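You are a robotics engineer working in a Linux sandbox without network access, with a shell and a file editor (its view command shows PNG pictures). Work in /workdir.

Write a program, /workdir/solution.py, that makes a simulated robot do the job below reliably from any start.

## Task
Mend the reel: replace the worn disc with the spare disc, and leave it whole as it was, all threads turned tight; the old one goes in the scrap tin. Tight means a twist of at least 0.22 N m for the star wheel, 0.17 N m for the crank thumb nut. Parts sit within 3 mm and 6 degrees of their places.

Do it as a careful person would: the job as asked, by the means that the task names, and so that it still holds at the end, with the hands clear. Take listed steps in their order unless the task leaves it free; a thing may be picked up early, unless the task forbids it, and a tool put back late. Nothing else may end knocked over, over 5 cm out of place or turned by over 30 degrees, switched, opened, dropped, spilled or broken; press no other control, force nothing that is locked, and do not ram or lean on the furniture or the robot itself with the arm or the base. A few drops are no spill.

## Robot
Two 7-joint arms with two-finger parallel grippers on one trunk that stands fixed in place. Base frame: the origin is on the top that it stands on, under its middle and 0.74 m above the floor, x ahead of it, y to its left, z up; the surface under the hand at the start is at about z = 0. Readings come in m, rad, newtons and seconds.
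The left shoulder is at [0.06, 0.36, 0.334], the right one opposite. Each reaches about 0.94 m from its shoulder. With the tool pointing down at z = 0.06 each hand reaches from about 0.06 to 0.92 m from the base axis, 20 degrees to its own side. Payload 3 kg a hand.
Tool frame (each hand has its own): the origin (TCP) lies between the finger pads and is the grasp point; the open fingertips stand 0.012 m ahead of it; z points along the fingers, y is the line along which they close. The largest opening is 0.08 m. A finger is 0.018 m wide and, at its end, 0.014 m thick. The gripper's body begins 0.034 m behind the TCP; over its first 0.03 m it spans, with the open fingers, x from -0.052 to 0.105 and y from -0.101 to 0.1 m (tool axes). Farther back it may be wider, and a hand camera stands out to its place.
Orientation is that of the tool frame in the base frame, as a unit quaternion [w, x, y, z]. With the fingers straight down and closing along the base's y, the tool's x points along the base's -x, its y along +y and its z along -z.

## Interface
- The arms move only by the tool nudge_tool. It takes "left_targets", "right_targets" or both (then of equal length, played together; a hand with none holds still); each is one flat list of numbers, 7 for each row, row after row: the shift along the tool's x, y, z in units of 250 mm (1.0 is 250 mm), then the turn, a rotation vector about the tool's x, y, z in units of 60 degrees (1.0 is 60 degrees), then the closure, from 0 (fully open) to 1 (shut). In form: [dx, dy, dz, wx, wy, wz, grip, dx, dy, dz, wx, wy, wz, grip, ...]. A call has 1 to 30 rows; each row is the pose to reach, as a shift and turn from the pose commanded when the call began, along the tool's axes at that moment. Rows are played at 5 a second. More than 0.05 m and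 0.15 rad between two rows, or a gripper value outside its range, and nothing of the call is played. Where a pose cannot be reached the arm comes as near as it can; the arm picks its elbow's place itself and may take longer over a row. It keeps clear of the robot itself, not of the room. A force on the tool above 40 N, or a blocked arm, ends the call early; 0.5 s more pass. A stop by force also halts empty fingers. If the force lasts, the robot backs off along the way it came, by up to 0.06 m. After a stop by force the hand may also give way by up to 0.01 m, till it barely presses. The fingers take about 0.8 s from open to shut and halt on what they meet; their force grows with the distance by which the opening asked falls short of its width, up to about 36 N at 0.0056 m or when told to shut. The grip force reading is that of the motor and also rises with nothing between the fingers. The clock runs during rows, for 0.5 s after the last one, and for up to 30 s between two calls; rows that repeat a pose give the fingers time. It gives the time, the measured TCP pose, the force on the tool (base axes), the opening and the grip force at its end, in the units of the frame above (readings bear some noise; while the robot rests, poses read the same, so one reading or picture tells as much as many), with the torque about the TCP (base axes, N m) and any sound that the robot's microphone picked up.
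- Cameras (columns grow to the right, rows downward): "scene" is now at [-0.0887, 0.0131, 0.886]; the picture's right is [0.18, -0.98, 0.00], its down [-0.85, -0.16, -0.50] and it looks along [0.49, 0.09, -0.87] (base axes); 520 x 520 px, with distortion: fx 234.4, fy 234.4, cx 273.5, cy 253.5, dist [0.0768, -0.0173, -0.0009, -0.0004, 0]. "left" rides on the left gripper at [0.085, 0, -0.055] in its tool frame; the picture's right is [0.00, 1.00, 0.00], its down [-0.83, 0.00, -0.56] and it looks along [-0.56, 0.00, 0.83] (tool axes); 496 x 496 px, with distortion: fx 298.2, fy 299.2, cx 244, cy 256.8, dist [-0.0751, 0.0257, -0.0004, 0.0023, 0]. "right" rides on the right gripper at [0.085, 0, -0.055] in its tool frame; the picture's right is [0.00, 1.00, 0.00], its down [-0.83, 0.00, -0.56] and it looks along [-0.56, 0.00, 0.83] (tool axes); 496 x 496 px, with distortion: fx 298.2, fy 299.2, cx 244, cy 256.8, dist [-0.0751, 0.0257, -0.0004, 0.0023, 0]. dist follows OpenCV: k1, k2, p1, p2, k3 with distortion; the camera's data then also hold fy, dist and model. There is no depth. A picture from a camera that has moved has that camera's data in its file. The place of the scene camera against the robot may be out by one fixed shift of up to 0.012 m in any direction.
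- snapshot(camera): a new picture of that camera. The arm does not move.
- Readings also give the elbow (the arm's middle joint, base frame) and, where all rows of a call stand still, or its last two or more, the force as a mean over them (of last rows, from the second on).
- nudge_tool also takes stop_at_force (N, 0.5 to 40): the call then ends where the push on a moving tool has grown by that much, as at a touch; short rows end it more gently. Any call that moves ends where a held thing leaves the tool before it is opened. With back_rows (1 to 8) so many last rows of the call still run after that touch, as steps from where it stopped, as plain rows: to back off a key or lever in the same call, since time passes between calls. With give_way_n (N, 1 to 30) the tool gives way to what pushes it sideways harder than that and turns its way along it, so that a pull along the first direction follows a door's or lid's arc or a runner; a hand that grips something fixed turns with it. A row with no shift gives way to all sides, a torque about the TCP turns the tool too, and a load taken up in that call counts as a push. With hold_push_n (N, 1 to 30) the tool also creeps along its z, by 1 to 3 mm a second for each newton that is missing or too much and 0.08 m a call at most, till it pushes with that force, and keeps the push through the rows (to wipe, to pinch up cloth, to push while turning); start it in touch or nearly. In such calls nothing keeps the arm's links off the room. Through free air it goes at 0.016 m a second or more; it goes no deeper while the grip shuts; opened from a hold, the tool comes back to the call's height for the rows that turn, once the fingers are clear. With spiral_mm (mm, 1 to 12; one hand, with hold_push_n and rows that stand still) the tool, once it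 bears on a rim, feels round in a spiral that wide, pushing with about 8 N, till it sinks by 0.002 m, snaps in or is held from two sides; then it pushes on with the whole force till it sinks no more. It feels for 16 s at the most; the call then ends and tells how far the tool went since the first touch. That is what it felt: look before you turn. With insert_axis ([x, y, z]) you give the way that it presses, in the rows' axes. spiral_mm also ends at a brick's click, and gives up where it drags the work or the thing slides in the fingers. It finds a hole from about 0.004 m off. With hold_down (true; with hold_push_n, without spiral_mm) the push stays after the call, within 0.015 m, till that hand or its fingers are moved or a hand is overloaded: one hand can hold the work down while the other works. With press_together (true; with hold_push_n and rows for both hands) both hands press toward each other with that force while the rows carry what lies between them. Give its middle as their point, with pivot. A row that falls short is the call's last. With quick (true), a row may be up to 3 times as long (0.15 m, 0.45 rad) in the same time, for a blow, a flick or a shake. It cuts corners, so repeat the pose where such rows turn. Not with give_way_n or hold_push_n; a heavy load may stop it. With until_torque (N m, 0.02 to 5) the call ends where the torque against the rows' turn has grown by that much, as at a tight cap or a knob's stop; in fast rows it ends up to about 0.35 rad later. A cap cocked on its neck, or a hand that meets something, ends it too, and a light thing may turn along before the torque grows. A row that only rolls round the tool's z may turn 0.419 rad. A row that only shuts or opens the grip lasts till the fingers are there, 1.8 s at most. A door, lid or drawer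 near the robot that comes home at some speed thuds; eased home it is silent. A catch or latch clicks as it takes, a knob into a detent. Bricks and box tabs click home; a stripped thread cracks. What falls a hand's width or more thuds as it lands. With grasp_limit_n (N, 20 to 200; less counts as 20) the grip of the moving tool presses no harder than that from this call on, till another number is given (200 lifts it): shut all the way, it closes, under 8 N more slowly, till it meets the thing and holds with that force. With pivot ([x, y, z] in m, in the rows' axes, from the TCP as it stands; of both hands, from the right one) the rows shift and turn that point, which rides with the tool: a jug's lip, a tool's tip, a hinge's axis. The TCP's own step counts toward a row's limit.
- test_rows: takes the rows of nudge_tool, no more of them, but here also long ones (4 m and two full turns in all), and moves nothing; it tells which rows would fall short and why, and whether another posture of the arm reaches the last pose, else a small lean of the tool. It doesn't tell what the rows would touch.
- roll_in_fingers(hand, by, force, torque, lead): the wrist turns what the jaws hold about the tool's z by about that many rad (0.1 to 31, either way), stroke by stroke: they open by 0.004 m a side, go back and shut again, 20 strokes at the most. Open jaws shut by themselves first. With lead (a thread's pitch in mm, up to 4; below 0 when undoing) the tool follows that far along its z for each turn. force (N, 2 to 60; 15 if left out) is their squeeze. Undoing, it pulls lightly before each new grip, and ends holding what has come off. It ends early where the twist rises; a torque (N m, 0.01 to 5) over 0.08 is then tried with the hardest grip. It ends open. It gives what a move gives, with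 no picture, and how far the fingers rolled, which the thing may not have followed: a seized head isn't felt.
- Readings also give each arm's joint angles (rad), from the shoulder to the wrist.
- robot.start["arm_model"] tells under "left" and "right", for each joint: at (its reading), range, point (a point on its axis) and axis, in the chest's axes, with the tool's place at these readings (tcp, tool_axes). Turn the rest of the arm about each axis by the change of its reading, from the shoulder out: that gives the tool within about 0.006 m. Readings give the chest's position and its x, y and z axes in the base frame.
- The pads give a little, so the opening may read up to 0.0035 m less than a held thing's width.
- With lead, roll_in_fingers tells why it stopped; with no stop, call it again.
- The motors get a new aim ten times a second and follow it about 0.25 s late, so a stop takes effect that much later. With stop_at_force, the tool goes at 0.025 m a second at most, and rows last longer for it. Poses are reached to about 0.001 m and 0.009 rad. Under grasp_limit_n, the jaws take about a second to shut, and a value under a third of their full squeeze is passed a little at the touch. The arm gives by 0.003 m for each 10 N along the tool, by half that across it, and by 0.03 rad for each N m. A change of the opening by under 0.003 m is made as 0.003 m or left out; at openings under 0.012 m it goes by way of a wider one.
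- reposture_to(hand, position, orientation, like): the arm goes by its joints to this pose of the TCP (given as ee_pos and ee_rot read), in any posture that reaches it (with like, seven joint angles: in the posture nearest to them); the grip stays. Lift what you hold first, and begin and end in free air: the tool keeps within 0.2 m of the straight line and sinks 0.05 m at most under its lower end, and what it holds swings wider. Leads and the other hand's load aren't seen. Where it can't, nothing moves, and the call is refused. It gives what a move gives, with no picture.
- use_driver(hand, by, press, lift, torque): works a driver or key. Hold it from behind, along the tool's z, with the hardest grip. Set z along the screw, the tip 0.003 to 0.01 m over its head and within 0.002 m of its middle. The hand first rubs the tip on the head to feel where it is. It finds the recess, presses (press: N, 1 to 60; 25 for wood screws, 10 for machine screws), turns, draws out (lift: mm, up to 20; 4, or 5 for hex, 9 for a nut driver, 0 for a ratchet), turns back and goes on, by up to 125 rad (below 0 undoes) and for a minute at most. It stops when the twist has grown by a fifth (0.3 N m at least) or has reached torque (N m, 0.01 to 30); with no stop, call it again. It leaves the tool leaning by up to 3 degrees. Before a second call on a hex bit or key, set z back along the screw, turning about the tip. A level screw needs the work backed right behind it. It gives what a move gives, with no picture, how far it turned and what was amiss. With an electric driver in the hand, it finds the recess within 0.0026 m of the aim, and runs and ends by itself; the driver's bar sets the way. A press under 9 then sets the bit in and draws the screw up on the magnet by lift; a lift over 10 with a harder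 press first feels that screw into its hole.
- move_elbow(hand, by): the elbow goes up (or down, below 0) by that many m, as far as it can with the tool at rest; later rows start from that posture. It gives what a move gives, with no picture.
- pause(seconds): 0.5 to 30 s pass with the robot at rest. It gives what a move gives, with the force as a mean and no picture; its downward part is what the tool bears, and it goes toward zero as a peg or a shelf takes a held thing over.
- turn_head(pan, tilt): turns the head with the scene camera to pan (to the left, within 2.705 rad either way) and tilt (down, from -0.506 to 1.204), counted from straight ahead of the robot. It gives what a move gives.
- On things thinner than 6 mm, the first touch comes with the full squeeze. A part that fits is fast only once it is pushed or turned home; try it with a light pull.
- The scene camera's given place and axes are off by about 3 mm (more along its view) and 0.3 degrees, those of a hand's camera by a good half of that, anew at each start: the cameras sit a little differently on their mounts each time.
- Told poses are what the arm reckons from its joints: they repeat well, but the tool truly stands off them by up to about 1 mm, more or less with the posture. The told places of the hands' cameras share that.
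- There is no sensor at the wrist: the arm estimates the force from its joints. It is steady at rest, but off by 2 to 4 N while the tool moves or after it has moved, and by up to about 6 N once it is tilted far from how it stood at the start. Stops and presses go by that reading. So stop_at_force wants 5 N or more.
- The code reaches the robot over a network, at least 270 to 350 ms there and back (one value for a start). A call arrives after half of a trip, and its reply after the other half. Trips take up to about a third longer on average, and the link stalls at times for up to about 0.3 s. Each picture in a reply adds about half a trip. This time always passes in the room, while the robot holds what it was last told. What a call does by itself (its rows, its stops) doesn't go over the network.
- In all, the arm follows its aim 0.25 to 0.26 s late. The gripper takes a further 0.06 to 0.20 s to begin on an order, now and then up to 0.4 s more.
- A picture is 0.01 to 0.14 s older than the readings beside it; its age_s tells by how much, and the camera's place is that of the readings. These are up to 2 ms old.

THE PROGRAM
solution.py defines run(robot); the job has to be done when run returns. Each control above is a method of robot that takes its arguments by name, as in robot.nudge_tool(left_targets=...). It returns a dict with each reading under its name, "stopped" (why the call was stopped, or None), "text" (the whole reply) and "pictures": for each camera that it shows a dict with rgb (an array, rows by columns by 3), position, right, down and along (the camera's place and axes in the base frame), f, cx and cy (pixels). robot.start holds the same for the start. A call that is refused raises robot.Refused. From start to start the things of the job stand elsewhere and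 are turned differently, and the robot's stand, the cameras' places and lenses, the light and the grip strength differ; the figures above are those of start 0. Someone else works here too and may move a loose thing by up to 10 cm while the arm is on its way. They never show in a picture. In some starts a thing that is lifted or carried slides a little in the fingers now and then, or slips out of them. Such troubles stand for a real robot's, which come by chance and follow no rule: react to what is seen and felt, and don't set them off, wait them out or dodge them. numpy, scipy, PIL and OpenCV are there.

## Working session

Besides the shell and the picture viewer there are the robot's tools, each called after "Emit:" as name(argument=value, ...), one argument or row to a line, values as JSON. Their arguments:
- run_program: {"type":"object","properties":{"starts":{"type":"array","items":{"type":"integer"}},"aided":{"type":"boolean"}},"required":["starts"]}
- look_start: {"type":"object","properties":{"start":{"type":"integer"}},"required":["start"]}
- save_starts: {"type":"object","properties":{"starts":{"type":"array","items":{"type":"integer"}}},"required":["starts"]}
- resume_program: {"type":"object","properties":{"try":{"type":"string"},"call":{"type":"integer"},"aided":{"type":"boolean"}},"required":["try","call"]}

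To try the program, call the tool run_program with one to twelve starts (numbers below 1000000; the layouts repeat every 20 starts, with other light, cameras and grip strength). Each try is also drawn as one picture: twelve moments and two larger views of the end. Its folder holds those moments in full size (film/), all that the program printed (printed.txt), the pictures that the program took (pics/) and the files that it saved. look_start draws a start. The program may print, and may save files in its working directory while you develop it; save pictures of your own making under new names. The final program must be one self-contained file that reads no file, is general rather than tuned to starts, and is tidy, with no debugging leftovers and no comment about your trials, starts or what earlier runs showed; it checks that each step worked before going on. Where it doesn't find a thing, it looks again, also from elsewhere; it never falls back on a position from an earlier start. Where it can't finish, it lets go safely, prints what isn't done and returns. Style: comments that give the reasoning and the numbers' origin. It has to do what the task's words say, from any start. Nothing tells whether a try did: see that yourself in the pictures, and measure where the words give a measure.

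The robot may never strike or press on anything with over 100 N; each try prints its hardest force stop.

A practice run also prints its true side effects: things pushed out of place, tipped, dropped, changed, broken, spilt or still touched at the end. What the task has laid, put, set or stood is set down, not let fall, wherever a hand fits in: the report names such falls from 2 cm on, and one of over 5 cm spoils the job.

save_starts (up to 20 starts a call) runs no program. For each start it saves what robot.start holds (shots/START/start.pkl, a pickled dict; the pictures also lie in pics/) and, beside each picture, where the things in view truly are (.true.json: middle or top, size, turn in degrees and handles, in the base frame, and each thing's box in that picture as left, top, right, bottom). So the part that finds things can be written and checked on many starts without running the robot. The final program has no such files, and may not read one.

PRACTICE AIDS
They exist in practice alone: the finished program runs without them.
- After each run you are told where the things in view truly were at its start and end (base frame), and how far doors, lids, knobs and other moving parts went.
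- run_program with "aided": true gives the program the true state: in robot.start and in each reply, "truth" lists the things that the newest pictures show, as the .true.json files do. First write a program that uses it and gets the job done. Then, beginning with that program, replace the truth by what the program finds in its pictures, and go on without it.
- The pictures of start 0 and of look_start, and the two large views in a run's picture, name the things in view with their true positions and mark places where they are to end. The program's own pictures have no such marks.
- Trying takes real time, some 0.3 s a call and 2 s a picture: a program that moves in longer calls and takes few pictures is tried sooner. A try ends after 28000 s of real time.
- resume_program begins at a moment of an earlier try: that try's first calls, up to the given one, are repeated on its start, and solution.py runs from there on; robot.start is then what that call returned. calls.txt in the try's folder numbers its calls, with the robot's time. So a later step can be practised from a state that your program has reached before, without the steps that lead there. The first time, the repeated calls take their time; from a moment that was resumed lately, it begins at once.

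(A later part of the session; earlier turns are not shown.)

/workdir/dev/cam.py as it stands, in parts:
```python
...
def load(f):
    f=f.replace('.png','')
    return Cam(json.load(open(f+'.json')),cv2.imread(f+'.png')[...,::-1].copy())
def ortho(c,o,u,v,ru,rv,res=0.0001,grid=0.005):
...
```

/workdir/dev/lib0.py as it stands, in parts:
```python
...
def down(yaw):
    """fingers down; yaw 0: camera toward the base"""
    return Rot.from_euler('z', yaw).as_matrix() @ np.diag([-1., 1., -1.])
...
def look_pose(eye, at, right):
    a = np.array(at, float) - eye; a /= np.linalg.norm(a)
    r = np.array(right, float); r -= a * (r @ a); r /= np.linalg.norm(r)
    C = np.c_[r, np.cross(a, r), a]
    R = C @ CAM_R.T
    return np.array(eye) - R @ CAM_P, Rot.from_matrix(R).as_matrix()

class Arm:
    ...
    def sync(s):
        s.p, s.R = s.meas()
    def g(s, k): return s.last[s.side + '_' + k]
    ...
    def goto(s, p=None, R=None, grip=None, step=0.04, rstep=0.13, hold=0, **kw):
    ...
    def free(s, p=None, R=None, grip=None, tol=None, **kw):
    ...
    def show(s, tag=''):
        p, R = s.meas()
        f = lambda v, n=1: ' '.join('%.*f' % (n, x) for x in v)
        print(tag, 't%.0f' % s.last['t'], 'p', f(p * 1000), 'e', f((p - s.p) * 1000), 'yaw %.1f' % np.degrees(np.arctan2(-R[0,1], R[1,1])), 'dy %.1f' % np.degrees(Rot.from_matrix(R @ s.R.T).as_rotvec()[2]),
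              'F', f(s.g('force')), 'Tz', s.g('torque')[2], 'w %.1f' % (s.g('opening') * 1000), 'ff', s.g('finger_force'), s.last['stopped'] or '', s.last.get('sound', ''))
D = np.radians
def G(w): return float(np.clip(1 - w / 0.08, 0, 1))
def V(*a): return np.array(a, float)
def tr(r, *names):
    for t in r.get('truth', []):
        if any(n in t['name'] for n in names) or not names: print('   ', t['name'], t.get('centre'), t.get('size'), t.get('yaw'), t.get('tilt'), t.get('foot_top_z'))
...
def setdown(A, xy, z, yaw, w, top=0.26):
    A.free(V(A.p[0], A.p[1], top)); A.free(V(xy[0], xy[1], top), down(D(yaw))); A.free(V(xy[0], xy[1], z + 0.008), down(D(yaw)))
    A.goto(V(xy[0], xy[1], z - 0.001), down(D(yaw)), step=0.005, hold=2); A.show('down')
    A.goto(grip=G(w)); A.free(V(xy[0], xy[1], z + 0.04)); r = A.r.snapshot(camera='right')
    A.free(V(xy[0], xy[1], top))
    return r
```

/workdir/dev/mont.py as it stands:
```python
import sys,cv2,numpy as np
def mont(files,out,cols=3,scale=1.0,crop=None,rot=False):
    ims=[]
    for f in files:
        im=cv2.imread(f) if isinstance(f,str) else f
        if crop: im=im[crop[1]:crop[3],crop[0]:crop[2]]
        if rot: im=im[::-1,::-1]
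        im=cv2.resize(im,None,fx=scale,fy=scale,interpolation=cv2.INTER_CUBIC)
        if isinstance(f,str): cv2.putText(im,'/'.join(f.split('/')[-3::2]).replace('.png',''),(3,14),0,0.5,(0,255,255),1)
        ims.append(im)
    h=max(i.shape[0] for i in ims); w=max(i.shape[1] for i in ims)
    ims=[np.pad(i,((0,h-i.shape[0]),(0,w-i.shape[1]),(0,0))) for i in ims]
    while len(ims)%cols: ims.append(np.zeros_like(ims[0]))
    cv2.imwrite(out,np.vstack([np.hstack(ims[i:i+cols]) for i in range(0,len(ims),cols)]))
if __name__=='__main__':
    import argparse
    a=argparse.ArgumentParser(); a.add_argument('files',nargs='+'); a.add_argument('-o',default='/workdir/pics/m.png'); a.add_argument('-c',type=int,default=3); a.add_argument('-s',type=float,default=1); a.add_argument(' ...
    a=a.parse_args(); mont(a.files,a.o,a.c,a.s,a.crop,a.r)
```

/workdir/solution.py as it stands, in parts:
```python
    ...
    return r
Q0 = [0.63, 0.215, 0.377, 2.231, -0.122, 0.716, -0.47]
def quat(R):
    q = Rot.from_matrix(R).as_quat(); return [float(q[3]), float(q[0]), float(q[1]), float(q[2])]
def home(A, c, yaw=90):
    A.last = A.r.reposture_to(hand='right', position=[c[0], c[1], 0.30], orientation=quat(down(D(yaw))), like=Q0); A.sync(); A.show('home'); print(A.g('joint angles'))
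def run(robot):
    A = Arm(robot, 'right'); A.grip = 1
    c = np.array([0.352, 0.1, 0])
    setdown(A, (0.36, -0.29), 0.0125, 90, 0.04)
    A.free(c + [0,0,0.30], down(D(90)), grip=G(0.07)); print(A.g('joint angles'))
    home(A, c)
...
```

Emit:
resume_program(
  try="006_start0",
  call=56,
  aided=true,
)

```text
start 0: the program ran to its end; ended at 401 s after 105 calls; force stops 0; side effects: troll star is still touched; picture: runs/008_start0/film.png
truly, at the start (base frame, m): spare disc middle [0.291, -0.066, 0.005], turned 71.0 degrees; drag cover middle [0.352, 0.1, 0.115], turned -90.0 degrees; reel crank middle [0.352, 0.087, 0.18], turned -90.0 degrees; star wheel middle [0.352, 0.098, 0.154], turned -90.0 degrees; crank thumb nut middle [0.352, 0.1, 0.177], turned -90.0 degrees; troll scrap top [0.417, -0.176, 0.004], turned -106.0 degrees; leaflet middle [0.576, 0.19, 0.133], turned -92.0 degrees; scrap tin middle [0.417, -0.176, 0.014], turned -106.0 degrees
truly, at the end (base frame, m): spare disc middle [0.291, -0.066, 0.005], turned 71.0 degrees; drag cover middle [0.352, 0.1, 0.115], turned -90.0 degrees; spacer sleeve middle [0.352, 0.1, 0.141], turned -90.0 degrees; reel crank middle [0.361, -0.303, 0.019], turned -90.0 degrees; star wheel middle [0.349, 0.101, 0.196], turned 128.0 degrees; crank thumb nut middle [0.221, -0.151, 0.008], turned 122.0 degrees; troll scrap top [0.417, -0.176, 0.004], turned -106.0 degrees; leaflet middle [0.576, 0.19, 0.133], turned -92.0 degrees; scrap tin middle [0.417, -0.176, 0.014], turned -106.0 degrees
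 1.5 0.4 1.2 yaw -161.2 dy 0.8 F 2.9 -0.2 -0.1 Tz -0.06 w 51.8 ff 36.2  
pull 1 t293 p 353.5 100.4 161.3 e 1.5 0.4 -2.4 yaw -161.4 dy 0.6 F 4.9 2.6 -9.7 Tz -0.06 w 51.8 ff 36.4  
turned t303 p 352.8 100.3 161.4 e 0.8 0.3 0.7 yaw -161.7 dy 0.3 F 3.0 1.6 1.9 Tz -0.05 w 51.8 ff 35.5  
pull 2 t305 p 352.8 100.3 161.4 e 0.8 0.3 -2.9 yaw -161.7 dy 0.3 F 4.6 3.9 -5.5 Tz -0.05 w 51.8 ff 35.9  
turned t315 p 353.1 100.4 162.7 e 1.1 0.4 1.4 yaw -161.6 dy 0.4 F 5.1 1.9 0.9 Tz -0.02 w 51.8 ff 36.3  
pull 3 t316 p 353.0 100.3 162.8 e 1.0 0.3 -2.1 yaw -161.4 dy 0.6 F 7.7 6.3 -7.0 Tz -0.07 w 51.8 ff 35.7  
turned t326 p 353.1 100.2 162.7 e 1.1 0.2 0.8 yaw -161.4 dy 0.6 F 7.0 0.4 0.2 Tz -0.11 w 51.8 ff 35.9  
pull 4 t327 p 353.1 100.2 162.7 e 1.1 0.2 -2.8 yaw -161.5 dy 0.5 F 8.9 3.1 -8.7 Tz -0.07 w 51.8 ff 35.8  
    star wheel [0.352, 0.098, 0.158] [0.051, 0.053, 0.011] -89.0 0 [0.153, 0.164]
turned t338 p 352.3 99.8 163.8 e 0.3 -0.2 1.3 yaw -161.4 dy 0.6 F -0.8 2.3 5.6 Tz -0.18 w 51.8 ff 36.3  
pull 5 t340 p 352.3 99.8 163.8 e 0.3 -0.2 -2.3 yaw -161.4 dy 0.6 F 1.1 8.4 -6.5 Tz -0.13 w 51.8 ff 36.0  
turned t350 p 353.2 100.4 164.4 e 1.2 0.4 1.3 yaw -161.6 dy 0.4 F 1.4 0.7 1.0 Tz -0.03 w 51.8 ff 36.2  
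pull 6 t351 p 353.2 100.4 164.5 e 1.2 0.4 -2.2 yaw -161.5 dy 0.5 F 3.1 3.8 -6.4 Tz -0.03 w 51.8 ff 35.9  
turned t361 p 353.4 100.2 164.3 e 1.4 0.2 0.6 yaw -161.5 dy 0.5 F 5.5 0.9 0.2 Tz 0.0 w 51.8 ff 35.7  
pull 7 t363 p 353.4 100.2 164.3 e 1.4 0.2 -3.0 yaw -161.5 dy 0.5 F 8.3 4.8 -9.7 Tz -0.01 w 51.8 ff 36.0  
turned t373 p 352.8 100.0 165.7 e 0.8 0.0 1.4 yaw -161.5 dy 0.5 F 0.7 1.5 2.7 Tz -0.01 w 51.8 ff 36.7  
pull 8 t374 p 352.8 100.0 165.8 e 0.8 0.0 -2.1 yaw -161.5 dy 0.5 F 3.0 4.8 -7.1 Tz -0.01 w 51.8 ff 35.8  
    star wheel [0.353, 0.102, 0.161] [0.051, 0.053, 0.011] 56.0 0 [0.156, 0.167]
turned t385 p 353.6 100.5 165.6 e 1.6 0.5 0.7 yaw -161.6 dy 0.4 F 4.4 1.3 0.6 Tz -0.1 w 51.8 ff 35.9  
pull 9 t386 p 353.6 100.4 165.6 e 1.6 0.4 -2.9 yaw -161.4 dy 0.6 F 6.3 5.0 -8.6 Tz -0.12 w 51.8 ff 36.0  
turned t396 p 353.1 100.1 165.8 e 1.1 0.1 0.3 yaw -161.2 dy 0.8 F 2.9 1.8 1.4 Tz -0.1 w 51.8 ff 36.3  
pull 10 t398 p 352.9 100.1 168.6 e 0.9 0.1 -0.5 yaw -161.2 dy 0.8 F 5.2 3.2 -0.2 Tz -0.12 w 51.8 ff 35.9  
    star wheel [0.35, 0.102, 0.165] [0.051, 0.053, 0.011] 128.0 1 [0.159, 0.171]
lifted t400 p 351.9 99.8 199.7 e -0.1 -0.2 -0.3 yaw -161.7 dy 0.3 F -0.3 1.0 -1.4 Tz -0.15 w 51.8 ff 35.8  
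    star wheel [0.349, 0.101, 0.196] [0.051, 0.053, 0.011] 128.0 1 [0.19, 0.202]
```

```bash
cd /workdir; R=$(ls -d runs/* | tail -1); echo $R; cat $R/printed.txt | cut -c1-200 ; tail -1 $R/calls.txt; python3 dev/mont.py $(ls $R/pics/*_right.png | tail -n 6) -r -c 3 -s 1.2 -o pics/m1.png --crop 0 150 496 496
```

```text
runs/008_start0
down t231 p 360.2 -289.7 12.5 e 0.2 0.3 1.0 yaw 90.2 dy 0.2 F -1.6 -0.7 1.0 Tz 0.09 w 21.8 ff 36.3  
[-0.742, -0.86, 1.471, 2.051, 0.888, 1.335, -1.175]
home t243 p 352.2 100.4 299.9 e 0.0 0.0 0.0 yaw 89.8 dy 0.0 F -1.4 1.4 0.5 Tz 0.05 w 69.6 ff 0.1  
[0.667, 0.028, 0.34, 2.124, -0.009, 0.993, -0.555]
fine t249 p 351.7 100.5 200.0 e 0.0 0.0 0.0 yaw 89.7 dy 0.0 F -0.4 -0.3 0.6 Tz 0.01 w 69.6 ff 0.0  
(2, 0, 0) t250 p 351.7 100.4 200.0 e -0.2 -0.1 0.0 yaw 89.7 dy 0.0 F -0.6 -0.2 0.8 Tz 0.02 w 69.6 ff 0.1  
(2, 0, 0) t251 p 351.7 100.4 200.0 e -0.4 -0.1 0.0 yaw 89.7 dy 0.0 F -0.3 -0.1 0.7 Tz 0.02 w 69.6 ff 0.0  
(2, 0, 0) t252 p 351.7 100.4 200.0 e -0.6 -0.1 0.0 yaw 89.7 dy 0.0 F -0.3 -0.2 0.5 Tz 0.01 w 69.6 ff 0.2  
(-2, 0, 0) t254 p 351.7 100.4 200.0 e -0.4 -0.1 0.0 yaw 89.7 dy 0.0 F -0.5 -0.2 0.7 Tz 0.02 w 69.6 ff 0.0  
(-2, 0, 0) t255 p 351.7 100.4 200.0 e -0.2 -0.1 0.0 yaw 89.7 dy 0.0 F -0.3 -0.2 0.6 Tz 0.01 w 69.6 ff 0.0  
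(-2, 0, 0) t256 p 351.7 100.4 200.0 e 0.0 -0.1 0.0 yaw 89.7 dy 0.0 F -0.5 -0.3 0.7 Tz 0.01 w 69.6 ff 0.1  
(0, 2, 0) t257 p 351.7 100.4 200.0 e 0.0 -0.3 0.0 yaw 89.7 dy 0.0 F -0.3 -0.2 0.5 Tz 0.02 w 69.6 ff 0.0  
(0, 2, 0) t258 p 351.7 100.4 200.0 e 0.0 -0.5 0.0 yaw 89.7 dy 0.0 F -0.1 -0.3 0.7 Tz 0.02 w 69.6 ff 0.0  
(0, 2, 0) t259 p 351.7 100.4 200.0 e 0.0 -0.7 0.0 yaw 89.7 dy 0.0 F -0.4 -0.4 0.6 Tz 0.02 w 69.6 ff 0.0  
(0, -2, 0) t260 p 351.7 100.4 200.0 e 0.0 -0.5 0.0 yaw 89.7 dy 0.0 F -0.3 -0.2 0.6 Tz 0.01 w 69.6 ff 0.1  
(0, -2, 0) t261 p 351.7 100.4 200.0 e 0.0 -0.3 0.0 yaw 89.7 dy 0.0 F -0.4 -0.3 0.6 Tz 0.01 w 69.6 ff 0.0  
(0, -2, 0) t263 p 351.7 100.4 200.0 e 0.0 -0.1 0.0 yaw 89.7 dy 0.0 F -0.4 -0.1 0.5 Tz 0.01 w 69.6 ff 0.0  
(0, 0, 2) t264 p 351.7 100.4 200.0 e 0.0 -0.1 -0.2 yaw 89.7 dy 0.0 F -0.3 -0.1 0.7 Tz 0.01 w 69.6 ff 0.1  
(0, 0, 2) t265 p 351.8 100.3 201.2 e 0.1 -0.2 0.8 yaw 89.7 dy 0.0 F 0.6 0.3 -0.1 Tz -0.01 w 69.6 ff 0.1  
(0, 0, -2) t266 p 351.8 100.3 201.0 e 0.1 -0.2 0.8 yaw 89.7 dy 0.0 F 0.8 0.2 -0.3 Tz 0.0 w 69.6 ff 0.0  
(0, 0, -2) t267 p 351.7 100.3 199.9 e 0.0 -0.2 -0.1 yaw 89.7 dy 0.0 F -0.8 0.7 -0.8 Tz 0.01 w 69.6 ff 0.1  
turned t280 p 353.2 100.5 160.1 e 1.2 0.5 0.6 yaw -161.6 dy 0.4 F 3.0 1.1 2.8 Tz 0.01 w 51.8 ff 35.6  
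pull 0 t281 p 353.2 100.5 160.1 e 1.2 0.5 -3.0 yaw -161.7 dy 0.3 F 4.4 2.8 -4.3 Tz 0.01 w 51.8 ff 36.3  
    star wheel [0.351, 0.102, 0.155] [0.051, 0.053, 0.011] 127.0 0 [0.15, 0.161]
turned t292 p 353.5 100.4 161.3 e 1.5 0.4 1.2 yaw -161.2 dy 0.8 F 2.9 -0.2 -0.1 Tz -0.06 w 51.8 ff 36.2  
pull 1 t293 p 353.5 100.4 161.3 e 1.5 0.4 -2.4 yaw -161.4 dy 0.6 F 4.9 2.6 -9.7 Tz -0.06 w 51.8 ff 36.4  
turned t303 p 352.8 100.3 161.4 e 0.8 0.3 0.7 yaw -161.7 dy 0.3 F 3.0 1.6 1.9 Tz -0.05 w 51.8 ff 35.5  
pull 2 t305 p 352.8 100.3 161.4 e 0.8 0.3 -2.9 yaw -161.7 dy 0.3 F 4.6 3.9 -5.5 Tz -0.05 w 51.8 ff 35.9  
turned t315 p 353.1 100.4 162.7 e 1.1 0.4 1.4 yaw -161.6 dy 0.4 F 5.1 1.9 0.9 Tz -0.02 w 51.8 ff 36.3  
pull 3 t316 p 353.0 100.3 162.8 e 1.0 0.3 -2.1 yaw -161.4 dy 0.6 F 7.7 6.3 -7.0 Tz -0.07 w 51.8 ff 35.7  
turned t326 p 353.1 100.2 162.7 e 1.1 0.2 0.8 yaw -161.4 dy 0.6 F 7.0 0.4 0.2 Tz -0.11 w 51.8 ff 35.9  
pull 4 t327 p 353.1 100.2 162.7 e 1.1 0.2 -2.8 yaw -161.5 dy 0.5 F 8.9 3.1 -8.7 Tz -0.07 w 51.8 ff 35.8  
    star wheel [0.352, 0.098, 0.158] [0.051, 0.053, 0.011] -89.0 0 [0.153, 0.164]
turned t338 p 352.3 99.8 163.8 e 0.3 -0.2 1.3 yaw -161.4 dy 0.6 F -0.8 2.3 5.6 Tz -0.18 w 51.8 ff 36.3  
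pull 5 t340 p 352.3 99.8 163.8 e 0.3 -0.2 -2.3 yaw -161.4 dy 0.6 F 1.1 8.4 -6.5 Tz -0.13 w 51.8 ff 36.0  
turned t350 p 353.2 100.4 164.4 e 1.2 0.4 1.3 yaw -161.6 dy 0.4 F 1.4 0.7 1.0 Tz -0.03 w 51.8 ff 36.2  
pull 6 t351 p 353.2 100.4 164.5 e 1.2 0.4 -2.2 yaw -161.5 dy 0.5 F 3.1 3.8 -6.4 Tz -0.03 w 51.8 ff 35.9  
turned t361 p 353.4 100.2 164.3 e 1.4 0.2 0.6 yaw -161.5 dy 0.5 F 5.5 0.9 0.2 Tz 0.0 w 51.8 ff 35.7  
pull 7 t363 p 353.4 100.2 164.3 e 1.4 0.2 -3.0 yaw -161.5 dy 0.5 F 8.3 4.8 -9.7 Tz -0.01 w 51.8 ff 36.0  
turned t373 p 352.8 100.0 165.7 e 0.8 0.0 1.4 yaw -161.5 dy 0.5 F 0.7 1.5 2.7 Tz -0.01 w 51.8 ff 36.7  
pull 8 t374 p 352.8 100.0 165.8 e 0.8 0.0 -2.1 yaw -161.5 dy 0.5 F 3.0 4.8 -7.1 Tz -0.01 w 51.8 ff 35.8  
    star wheel [0.353, 0.102, 0.161] [0.051, 0.053, 0.011] 56.0 0 [0.156, 0.167]
turned t385 p 353.6 100.5 165.6 e 1.6 0.5 0.7 yaw -161.6 dy 0.4 F 4.4 1.3 0.6 Tz -0.1 w 51.8 ff 35.9  
pull 9 t386 p 353.6 100.4 165.6 e 1.6 0.4 -2.9 yaw -161.4 dy 0.6 F 6.3 5.0 -8.6 Tz -0.12 w 51.8 ff 36.0  
turned t396 p 353.1 100.1 165.8 e 1.1 0.1 0.3 yaw -161.2 dy 0.8 F 2.9 1.8 1.4 Tz -0.1 w 51.8 ff 36.3  
pull 10 t398 p 352.9 100.1 168.6 e 0.9 0.1 -0.5 yaw -161.2 dy 0.8 F 5.2 3.2 -0.2 Tz -0.12 w 51.8 ff 35.9  
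    star wheel [0.35, 0.102, 0.165] [0.051, 0.053, 0.011] 128.0 1 [0.159, 0.171]
lifted t400 p 351.9 99.8 199.7 e -0.1 -0.2 -0.3 yaw -161.7 dy 0.3 F -0.3 1.0 -1.4 Tz -0.15 w 51.8 ff 35.8  
    star wheel [0.349, 0.101, 0.196] [0.051, 0.053, 0.011] 128.0 1 [0.19, 0.202]
161 400.9 s snapshot
```

View /workdir/pics/m1.png

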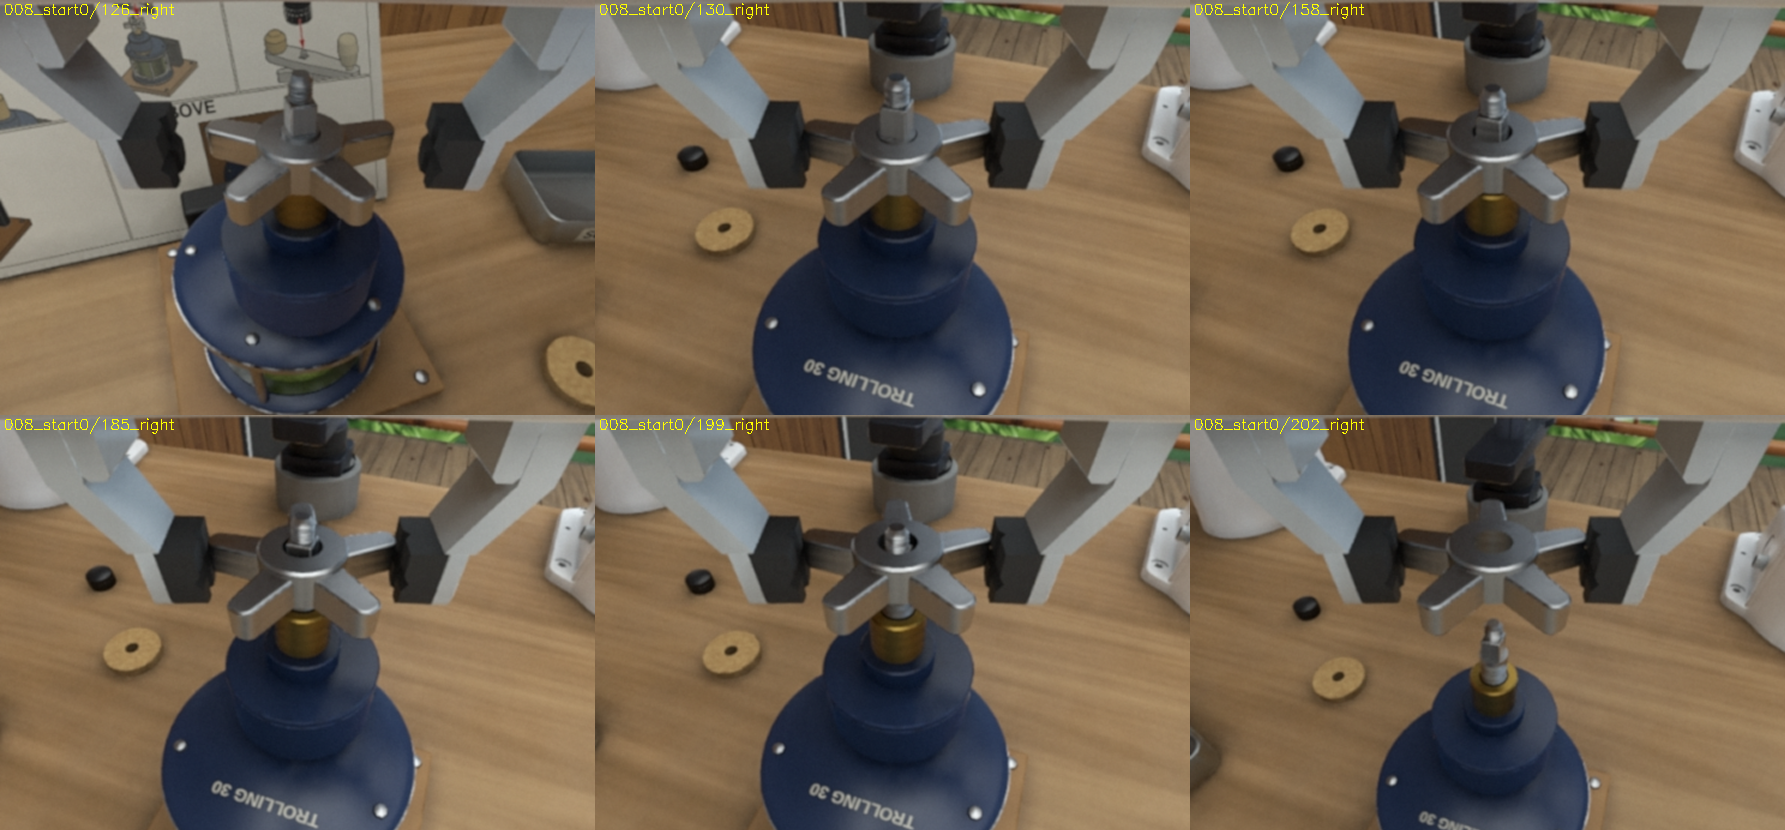

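```bash
cd /workdir; python3 - <<'E'
s=open('dev/lib0.py').read()
s+='''
Q0 = [0.63, 0.215, 0.377, 2.231, -0.122, 0.716, -0.47]
def quat(R):
    q = Rot.from_matrix(R).as_quat(); return [float(q[3]), float(q[0]), float(q[1]), float(q[2])]
def home(A, c, yaw=90):
    A.last = A.r.reposture_to(hand='right', position=[c[0], c[1], 0.30], orientation=quat(down(D(yaw))), like=Q0); A.sync(); A.show('home'); print(A.g('joint angles'))
def tilted(az, tilt):
    """fingers point toward azimuth az, camera on top"""
    return down(D(az + 180)) @ Rot.from_euler('y', D(tilt)).as_matrix()
'''
open('dev/lib0.py','w').write(s)
exec(s); print(tilted(0,60).round(2))
E
cat > dev/e7.py <<'E'
def run(robot):
    A = Arm(robot, 'right'); A.grip = 1; L = Arm(robot, 'left')
    c = np.array([0.352, 0.1, 0])
    setdown(A, (0.28, -0.15), 0.0115, 90, 0.066)
    A.free(c + [0,0,0.30], down(D(90)), grip=G(0.035)); home(A, c)
    A.free(c + [0,0,0.18]); robot.snapshot(camera='right')
    A.free(c + [0,0,0.1475], down(D(90)), tol=0.0005); A.show('at sleeve'); robot.snapshot(camera='right')
    A.goto(grip=1); A.show('shut')
    A.goto(c + [0,0,0.21], step=0.01); A.show('up'); tr(robot.snapshot(camera='right'), 'sleeve')
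    setdown(A, (0.22, -0.09), 0.0145, 90, 0.035)
    A.free([0.30, -0.15, 0.36], down(0), grip=G(0.046))
    for eye, at in (([0.30, 0.13, 0.40], [0.30, -0.15, 0.40]), ([0.27, 0.13, 0.37], [0.30, -0.15, 0.40]), ([0.42, 0.10, 0.36], [0.30, -0.15, 0.40])):
        p, R = look_pose(np.array(eye), at, [1, 0, 0])
        try:
            L.last = robot.reposture_to(hand='left', position=list(p), orientation=quat(R)); L.sync(); L.show('L'); robot.snapshot(camera='left')
        except robot.Refused as e: print(e)
    A.last = L.last; A.show()
    L.last = robot.reposture_to(hand='left', position=[0.3, 0.5, 0.4], orientation=quat(down(0)))
E
cat dev/lib0.py dev/e7.py > solution.py
```

```text
[[ 0.5  -0.    0.87]
 [-0.   -1.   -0.  ]
 [ 0.87  0.   -0.5 ]]
```

Emit:
resume_program(
  try="008_start0",
  call=161,
  aided=true,
)

```text
start 0: the program ran to its end; ended at 464 s after 37 calls; force stops 0; side effects: none; picture: runs/009_start0/film.png
truly, at the start (base frame, m): spare disc middle [0.291, -0.066, 0.005], turned 71.0 degrees; drag cover middle [0.352, 0.1, 0.115], turned -90.0 degrees; reel crank middle [0.352, 0.087, 0.18], turned -90.0 degrees; star wheel middle [0.352, 0.098, 0.154], turned -90.0 degrees; crank thumb nut middle [0.352, 0.1, 0.177], turned -90.0 degrees; troll scrap top [0.417, -0.176, 0.004], turned -106.0 degrees; leaflet middle [0.576, 0.19, 0.133], turned -92.0 degrees; scrap tin middle [0.417, -0.176, 0.014], turned -106.0 degrees
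truly, at the end (base frame, m): spare disc middle [0.291, -0.066, 0.005], turned 71.0 degrees; drag cover middle [0.352, 0.1, 0.115], turned -90.0 degrees; spacer sleeve middle [0.22, -0.088, 0.008], turned -90.0 degrees; reel crank middle [0.361, -0.303, 0.019], turned -90.0 degrees; star wheel middle [0.28, -0.15, 0.006], turned 20.0 degrees; crank thumb nut middle [0.208, -0.15, 0.008], turned 119.0 degrees; troll scrap top [0.417, -0.176, 0.004], turned -106.0 degrees; scrap tin middle [0.417, -0.176, 0.014], turned -106.0 degrees
down t411 p 279.4 -151.4 12.3 e -0.6 -1.4 1.8 yaw 89.8 dy -0.2 F -3.3 -5.4 19.9 Tz 0.32 w 51.8 ff 36.3  
home t423 p 351.9 99.6 299.7 e 0.0 0.0 0.0 yaw 89.9 dy 0.0 F 0.4 1.2 0.2 Tz -0.06 w 34.8 ff 0.0  
[0.574, 0.028, 0.435, 2.124, -0.014, 0.997, -0.553]
at sleeve t430 p 351.3 99.5 147.4 e 0.0 0.0 0.0 yaw 90.2 dy 0.0 F 0.0 -0.8 -1.0 Tz -0.07 w 34.8 ff 0.0  
shut t432 p 351.5 99.7 147.5 e 0.2 0.2 0.1 yaw 90.1 dy -0.1 F -0.5 -0.5 -0.9 Tz -0.09 w 17.0 ff 36.2  
up t434 p 352.3 100.3 209.8 e 0.3 0.3 -0.2 yaw 90.2 dy 0.0 F 0.3 0.3 -0.5 Tz -0.1 w 17.0 ff 35.6  
    spacer sleeve [0.352, 0.101, 0.2] [0.018, 0.018, 0.016] -90.0 1 [0.192, 0.208]
down t442 p 220.3 -89.2 17.1 e 0.3 0.8 3.6 yaw 90.3 dy 0.3 F -0.5 -4.3 11.4 Tz 0.03 w 17.0 ff 35.5  
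L t455 p 300.4 36.7 439.1 e 0.0 0.0 0.0 yaw -89.8 dy 0.0 F 1.9 -0.8 1.9 Tz -0.26 w 79.9 ff 0.0  
L t458 p 280.2 42.1 418.4 e 0.0 0.0 0.0 yaw -83.9 dy 0.0 F 2.5 -0.6 2.0 Tz -0.34 w 79.9 ff 0.1  
L t460 p 380.5 22.6 411.7 e 0.0 0.0 0.0 yaw -115.1 dy 0.0 F -0.3 0.2 1.9 Tz -0.12 w 79.9 ff 0.1  
 t460 p 300.3 -150.8 359.8 e -0.1 -0.2 0.4 yaw -0.2 dy 0.1 F 0.4 1.9 0.7 Tz -0.02 w 46.2 ff 0.0
```

```bash
cd /workdir; R=$(ls -d runs/* | tail -1); echo $R; tail -1 $R/calls.txt; ls $R/pics/*.png; python3 dev/mont.py $(ls $R/pics/*.png | tail -n 8) -r -c 4 -s 1 -o pics/m1.png
```

```text
runs/009_start0
198 464.2 s reposture_to
runs/009_start0/pics/203_right.png
runs/009_start0/pics/210_right.png
runs/009_start0/pics/216_right.png
runs/009_start0/pics/222_right.png
runs/009_start0/pics/225_right.png
runs/009_start0/pics/233_right.png
runs/009_start0/pics/237_left.png
runs/009_start0/pics/239_left.png
runs/009_start0/pics/241_left.png
```

View /workdir/pics/m1.png

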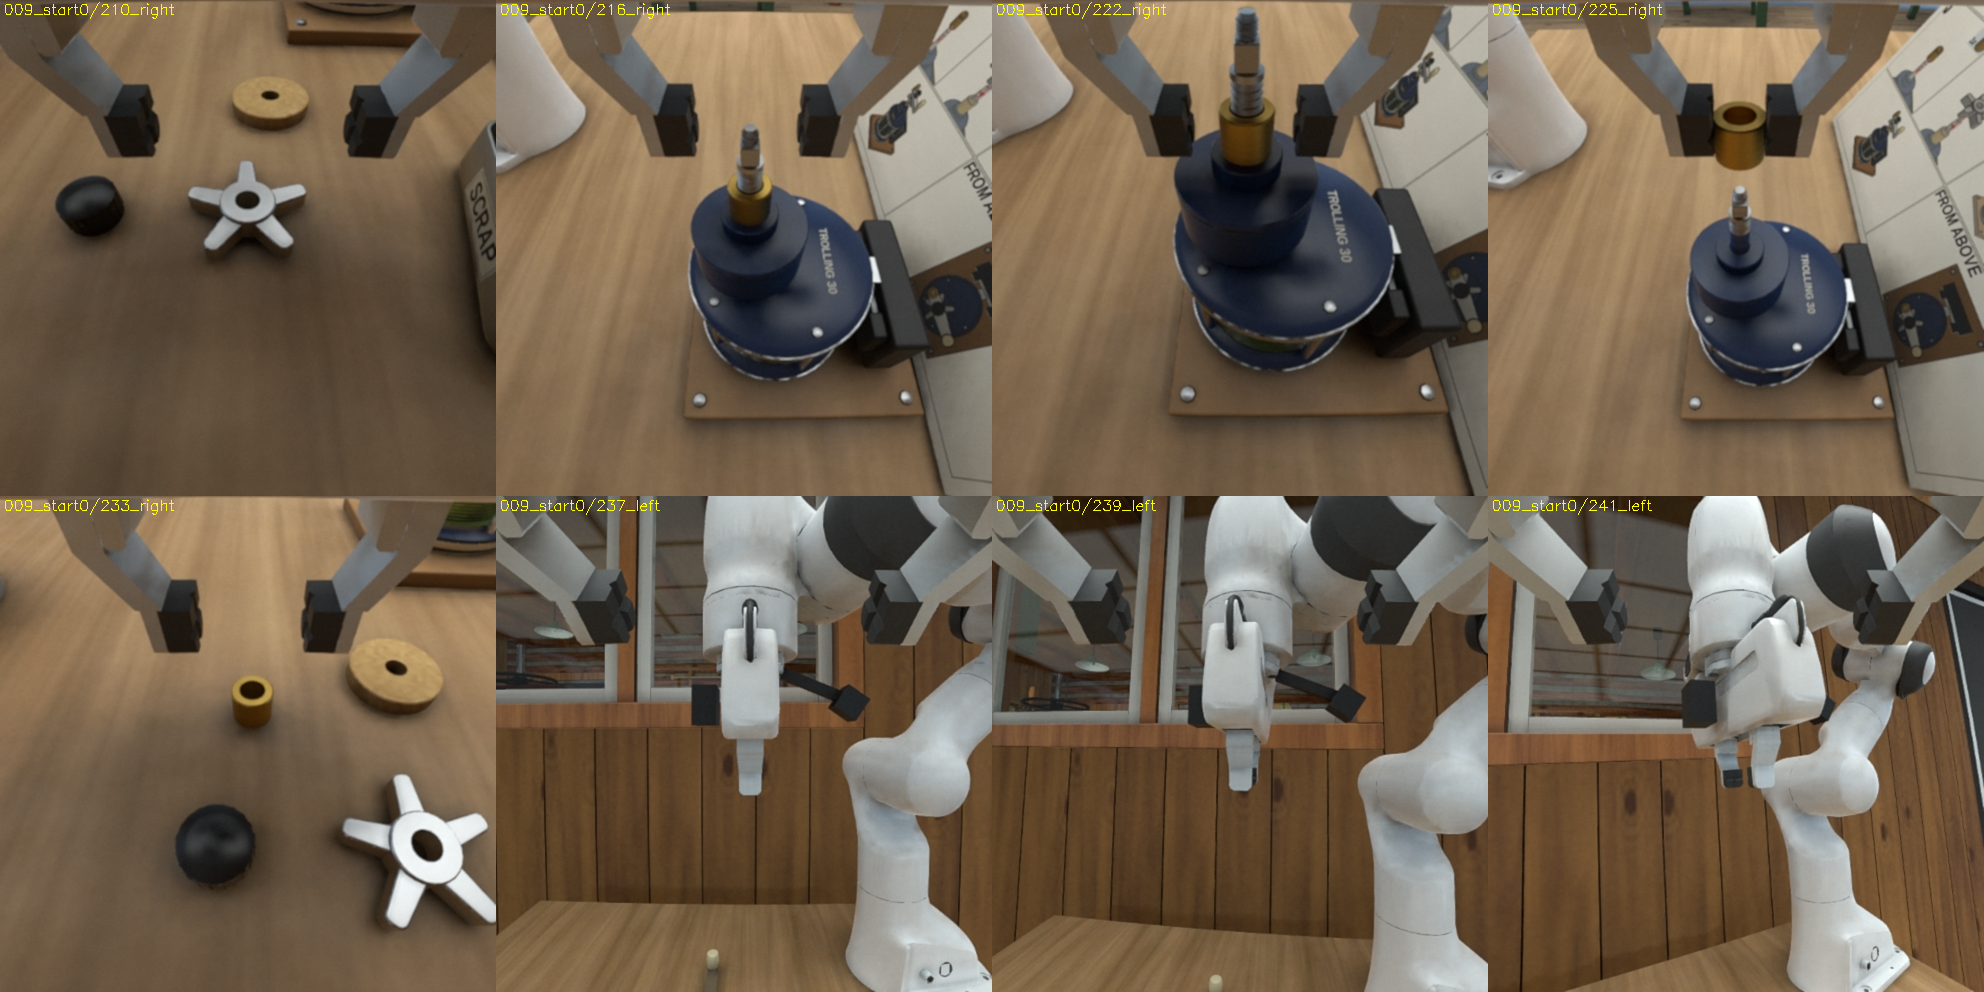

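```bash
cd /workdir; python3 -c "
import sys; sys.path.insert(0,'dev')
from cam import *
c=load('runs/009_start0/pics/237_left')
a=ortho(c,[0.3003,-0.1508,0.3598],[-1,0,0],[0,0,1],(-0.07,0.13),(-0.02,0.16),res=0.0002,grid=0.01)
c=load('runs/004_start0/pics/023_right')
b=ortho(c,[0.3521,0.1399,0.3506],[1,0,0],[0,0,1],(-0.11,0.11),(-0.02,0.16),res=0.0002,grid=0.01)
cv2.imwrite('pics/m1.png',np.hstack([a,b[:a.shape[0]]]))
"
```

```text
(no output)
```

View /workdir/pics/m1.png

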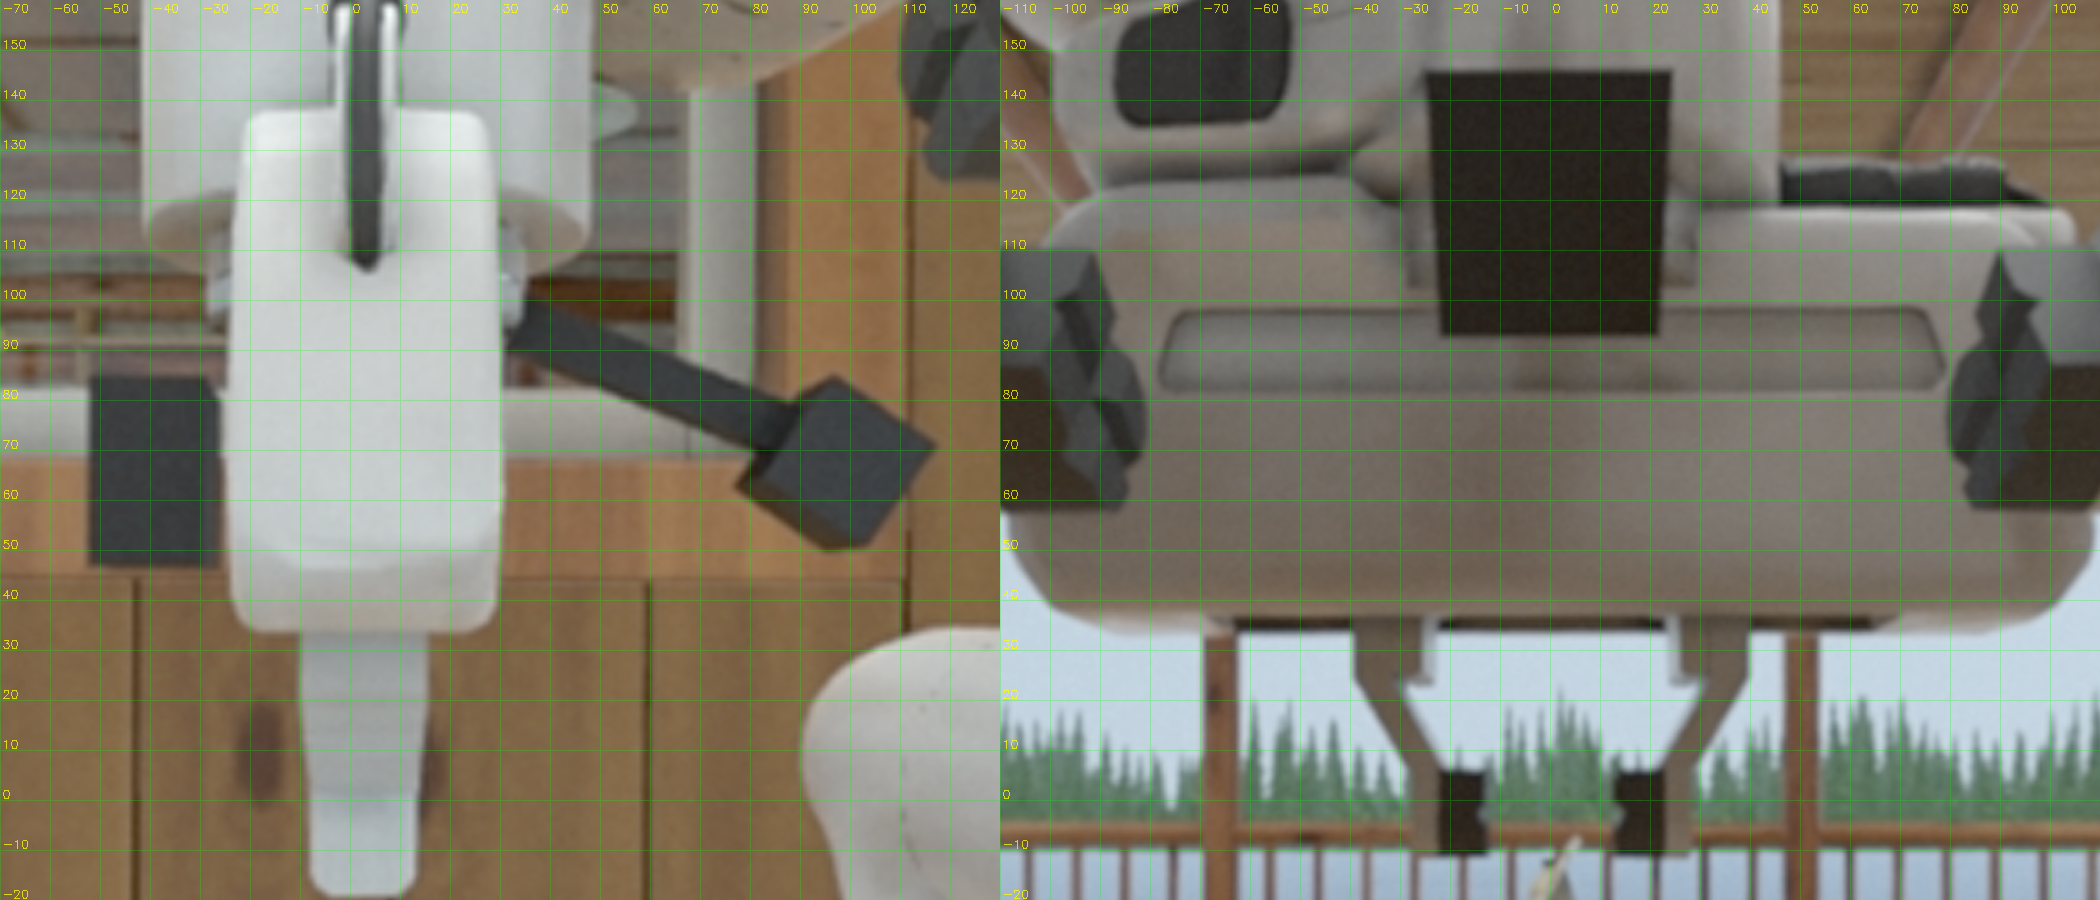

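```bash
cd /workdir; cat >> dev/lib0.py <<'E'
class Kin:
    def __init__(s, m, chest):
        s.at = np.array(m['at']); s.lim = np.array(m['range']); s.pt = np.array(m['point']) + chest
        s.ax = np.array(m['axis']); s.ax /= np.linalg.norm(s.ax, axis=1)[:, None]
        s.tcp = np.array(m['tcp']) + chest; s.R0 = Rot.from_matrix(np.array(m['tool_axes']).T).as_matrix()
    def fk(s, q):
        R = np.eye(3); t = np.zeros(3); pts = []; axs = []
        for i in range(7):
            p = R @ s.pt[i] + t; a = R @ s.ax[i]; pts.append(p); axs.append(a)
            M = cv2.Rodrigues(a * (q[i] - s.at[i]))[0]
            R = M @ R; t = M @ (t - p) + p
        return R @ s.tcp + t, R @ s.R0, np.array(pts), np.array(axs)
    def ik(s, p, R, seed, pref=None):
        q = np.array(seed, float); lo = s.lim[:, 0] + 0.08; hi = s.lim[:, 1] - 0.08
        for it in range(80):
            p1, R1, pts, axs = s.fk(q)
            e = np.r_[p - p1, 0.3 * cv2.Rodrigues(R @ R1.T)[0].ravel()]
            J = np.r_[np.cross(axs, p1 - pts).T, 0.3 * axs.T]
            Ji = J.T @ np.linalg.inv(J @ J.T + 1e-4 * np.eye(6))
            g = np.zeros(7); g[2] = -0.3 * q[2]
            g += 0.5 * (np.maximum(0, lo + 0.3 - q) - np.maximum(0, q - hi + 0.3))
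            dq = Ji @ e + (g - Ji @ (J @ g)) * (it < 50)
            q = np.clip(q + dq * min(1, 0.4 / (np.abs(dq).max() + 1e-9)), lo, hi)
        return q, np.linalg.norm(e)
def seed(p, R):
    az = np.arctan2(p[1] + 0.36, p[0] - 0.06); yaw = np.arctan2(-R[0, 1], R[1, 1])
    q7 = (az - yaw + 0.8 + np.pi) % (2 * np.pi) - np.pi - 0.8
    return [az, 0.1, 0, 2.1, 0, 1.0, q7]
def swing(A, p, R):
    K = Kin(ARM, V(0, 0, 0.334)); q, e = K.ik(np.array(p), R, seed(p, R)); print('ik', q.round(2), round(e, 4))
    A.last = A.r.reposture_to(hand='right', position=[float(v) for v in p], orientation=quat(R), like=[float(v) for v in q]); A.sync(); print('   ', A.g('joint angles'))
def padpose(P, az, tilt=45):
    R = tilted(az, tilt); return np.array(P) - 0.003 * R[:, 2], R
E
python3 - <<'E'
import pickle
d=pickle.load(open('shots/0/start.pkl','rb'))
open('dev/lib0.py','a').write('ARM = %r\n'%d['arm_model']['right'])
exec(open('dev/lib0.py').read())
K=Kin(ARM,V(0,0,0.334))
for s in range(1,4):
    d=pickle.load(open(f'shots/{s}/start.pkl','rb')); print(K.fk(d['right_joint angles'])[0].round(4),d['right_ee_pos'])
print(K.fk([-0.82, -0.836, 1.705, 2.149, 0.963, 1.105, -1.196])[0], [0.3519, 0.1001, 0.2006])
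for P in ([0.352,0.1,0.11],[0.55,0,0.11],[0.302,0.05,0.11],[0.352,0.2,0.11],[0.45,-0.25,0.013],[0.3,-0.1,0.013],[0.55,-0.2,0.013]):
    print(P)
    for az in (-60,-30,0,30,60,90,120):
        p,R=padpose(P,az); q,e=K.ik(p,R,seed(p,R)); print('  ',az,q.round(2),round(e,4))
E
```

```text
[ 0.5879 -0.2707  0.3743] [0.5883, -0.2704, 0.3744]
[ 0.4933 -0.1787  0.3904] [0.4933, -0.1785, 0.3909]
[ 0.6112 -0.203   0.4089] [0.6112, -0.203, 0.4088]
[0.3512896  0.09956621 0.19990976] [0.3519, 0.1001, 0.2006]
[0.352, 0.1, 0.11]
   -60 [ 1.2   0.6  -0.    1.84 -0.61  1.32 -0.55] 0.0
   -30 [ 1.21  0.46 -0.    2.1  -0.97  1.01 -0.7 ] 0.0
   0 [ 1.13  0.35 -0.    2.29 -1.46  0.7  -0.74] 0.0
   30 [ 1.01  0.32 -0.    2.32 -2.14  0.4  -0.61] 0.0
   60 [ 0.92  0.48  0.06  2.59 -0.05 -0.5  -3.18] 0.0803
   90 [ 2.2   1.65 -1.62  2.47  2.78  2.3  -3.57] 0.3955
   120 [0.86 0.37 0.   2.27 1.37 0.75 0.74] 0.0
[0.55, 0, 0.11]
   -60 [ 0.83  0.64 -0.    1.78 -0.82  1.17 -0.75] 0.0
   -30 [ 0.78  0.51 -0.    2.04 -1.23  0.81 -0.85] 0.0
   0 [ 0.66  0.45 -0.    2.13 -1.8   0.46 -0.82] 0.0
   30 [ 0.78  0.57 -0.09  2.37  0.17 -0.5  -3.12] 0.03
   60 [ 0.2   0.63  0.21  2.26 -0.82 -0.5  -2.98] 0.0032
   90 [0.54 0.47 0.   2.1  1.45 0.66 0.86] 0.0
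   120 [0.45 0.58 0.   1.9  0.98 1.02 0.81] 0.0
[0.302, 0.05, 0.11]
   -60 [ 1.24  0.45  0.    2.09 -0.6   1.25 -0.47] 0.0
   -30 [ 1.26  0.33 -0.    2.31 -0.97  0.99 -0.6 ] 0.0
   0 [ 1.19  0.23 -0.    2.49 -1.49  0.72 -0.63] 0.0
   30 [ 1.06  0.19 -0.    2.53 -2.19  0.46 -0.49] 0.0
   60 [ 1.01  0.4   0.02  2.81 -0.01 -0.5  -3.15] 0.1342
   90 [ 2.44  1.65 -1.51  2.68  2.78  2.33 -3.57] 0.4041
   120 [0.88 0.23 0.   2.48 1.46 0.73 0.63] 0.0
[0.352, 0.2, 0.11]
   -60 [ 1.26  0.87 -0.    1.35 -0.55  1.52 -0.63] 0.0
   -30 [ 1.28  0.68 -0.    1.72 -0.86  1.15 -0.81] 0.0
   0 [ 1.22  0.54 -0.    1.98 -1.26  0.77 -0.9 ] 0.0
   30 [ 1.09  0.5  -0.    2.06 -1.83  0.41 -0.86] 0.0
   60 [ 1.14  0.6  -0.03  2.29  0.08 -0.5  -3.15] 0.0151
   90 [ 0.64  0.69  0.2   2.08 -1.14 -0.46 -2.74] 0.0
   120 [0.98 0.53 0.   2.01 1.34 0.71 0.9 ] 0.0
[0.45, -0.25, 0.013]
   -60 [ 0.49  0.45 -0.    2.49 -1.41  0.8  -0.28] 0.0
   -30 [ 0.43  0.41 -0.    2.59 -2.06  0.71 -0.18] 0.0
   0 [ 1.23  0.91 -0.61  2.89  0.15 -0.5  -2.31] 0.2179
   30 [-0.29  0.75  0.31  2.91 -0.25 -0.5  -3.57] 0.2472
   60 [ 2.78  1.65 -0.38  2.96  2.78  1.43 -3.57] 0.4209
   90 [0.06 0.45 0.   2.5  1.44 0.79 0.27] 0.0
   120 [0.05 0.52 0.   2.35 0.89 0.94 0.31] 0.0
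[0.3, -0.1, 0.013]
   -60 [ 1.07  0.46  0.    2.48 -0.88  0.91 -0.22] 0.0
   -30 [ 1.08  0.4   0.    2.61 -1.42  0.8  -0.18] 0.0
   0 [ 1.03  0.36 -0.    2.72 -2.06  0.75 -0.08] 0.0
   30 [ 1.98  1.02 -0.64  2.96  0.19 -0.5  -2.08] 0.2119
   60 [ 0.28  0.77  0.23  2.96 -0.26 -0.5  -3.57] 0.2646
   90 [ 2.78  1.52 -0.41  2.96  2.78  1.08 -3.57] 0.5165
   120 [ 0.58  0.39 -0.    2.63  1.51  0.79  0.17] 0.0
[0.55, -0.2, 0.013]
   -60 [ 0.5   0.61 -0.    2.17 -1.25  0.84 -0.5 ] 0.0
   -30 [ 0.42  0.55 -0.    2.28 -1.88  0.64 -0.42] 0.0
   0 [ 1.02  0.88 -0.53  2.54  0.18 -0.5  -2.51] 0.1171
   30 [-0.18  0.81  0.37  2.56 -0.14 -0.5  -3.56] 0.1506
   60 [-0.51  0.91  0.43  2.34 -1.03 -0.5  -3.45] 0.0022
   90 [0.15 0.59 0.   2.2  1.37 0.79 0.49] 0.0
   120 [0.12 0.68 0.   2.01 0.86 1.03 0.48] 0.0
```

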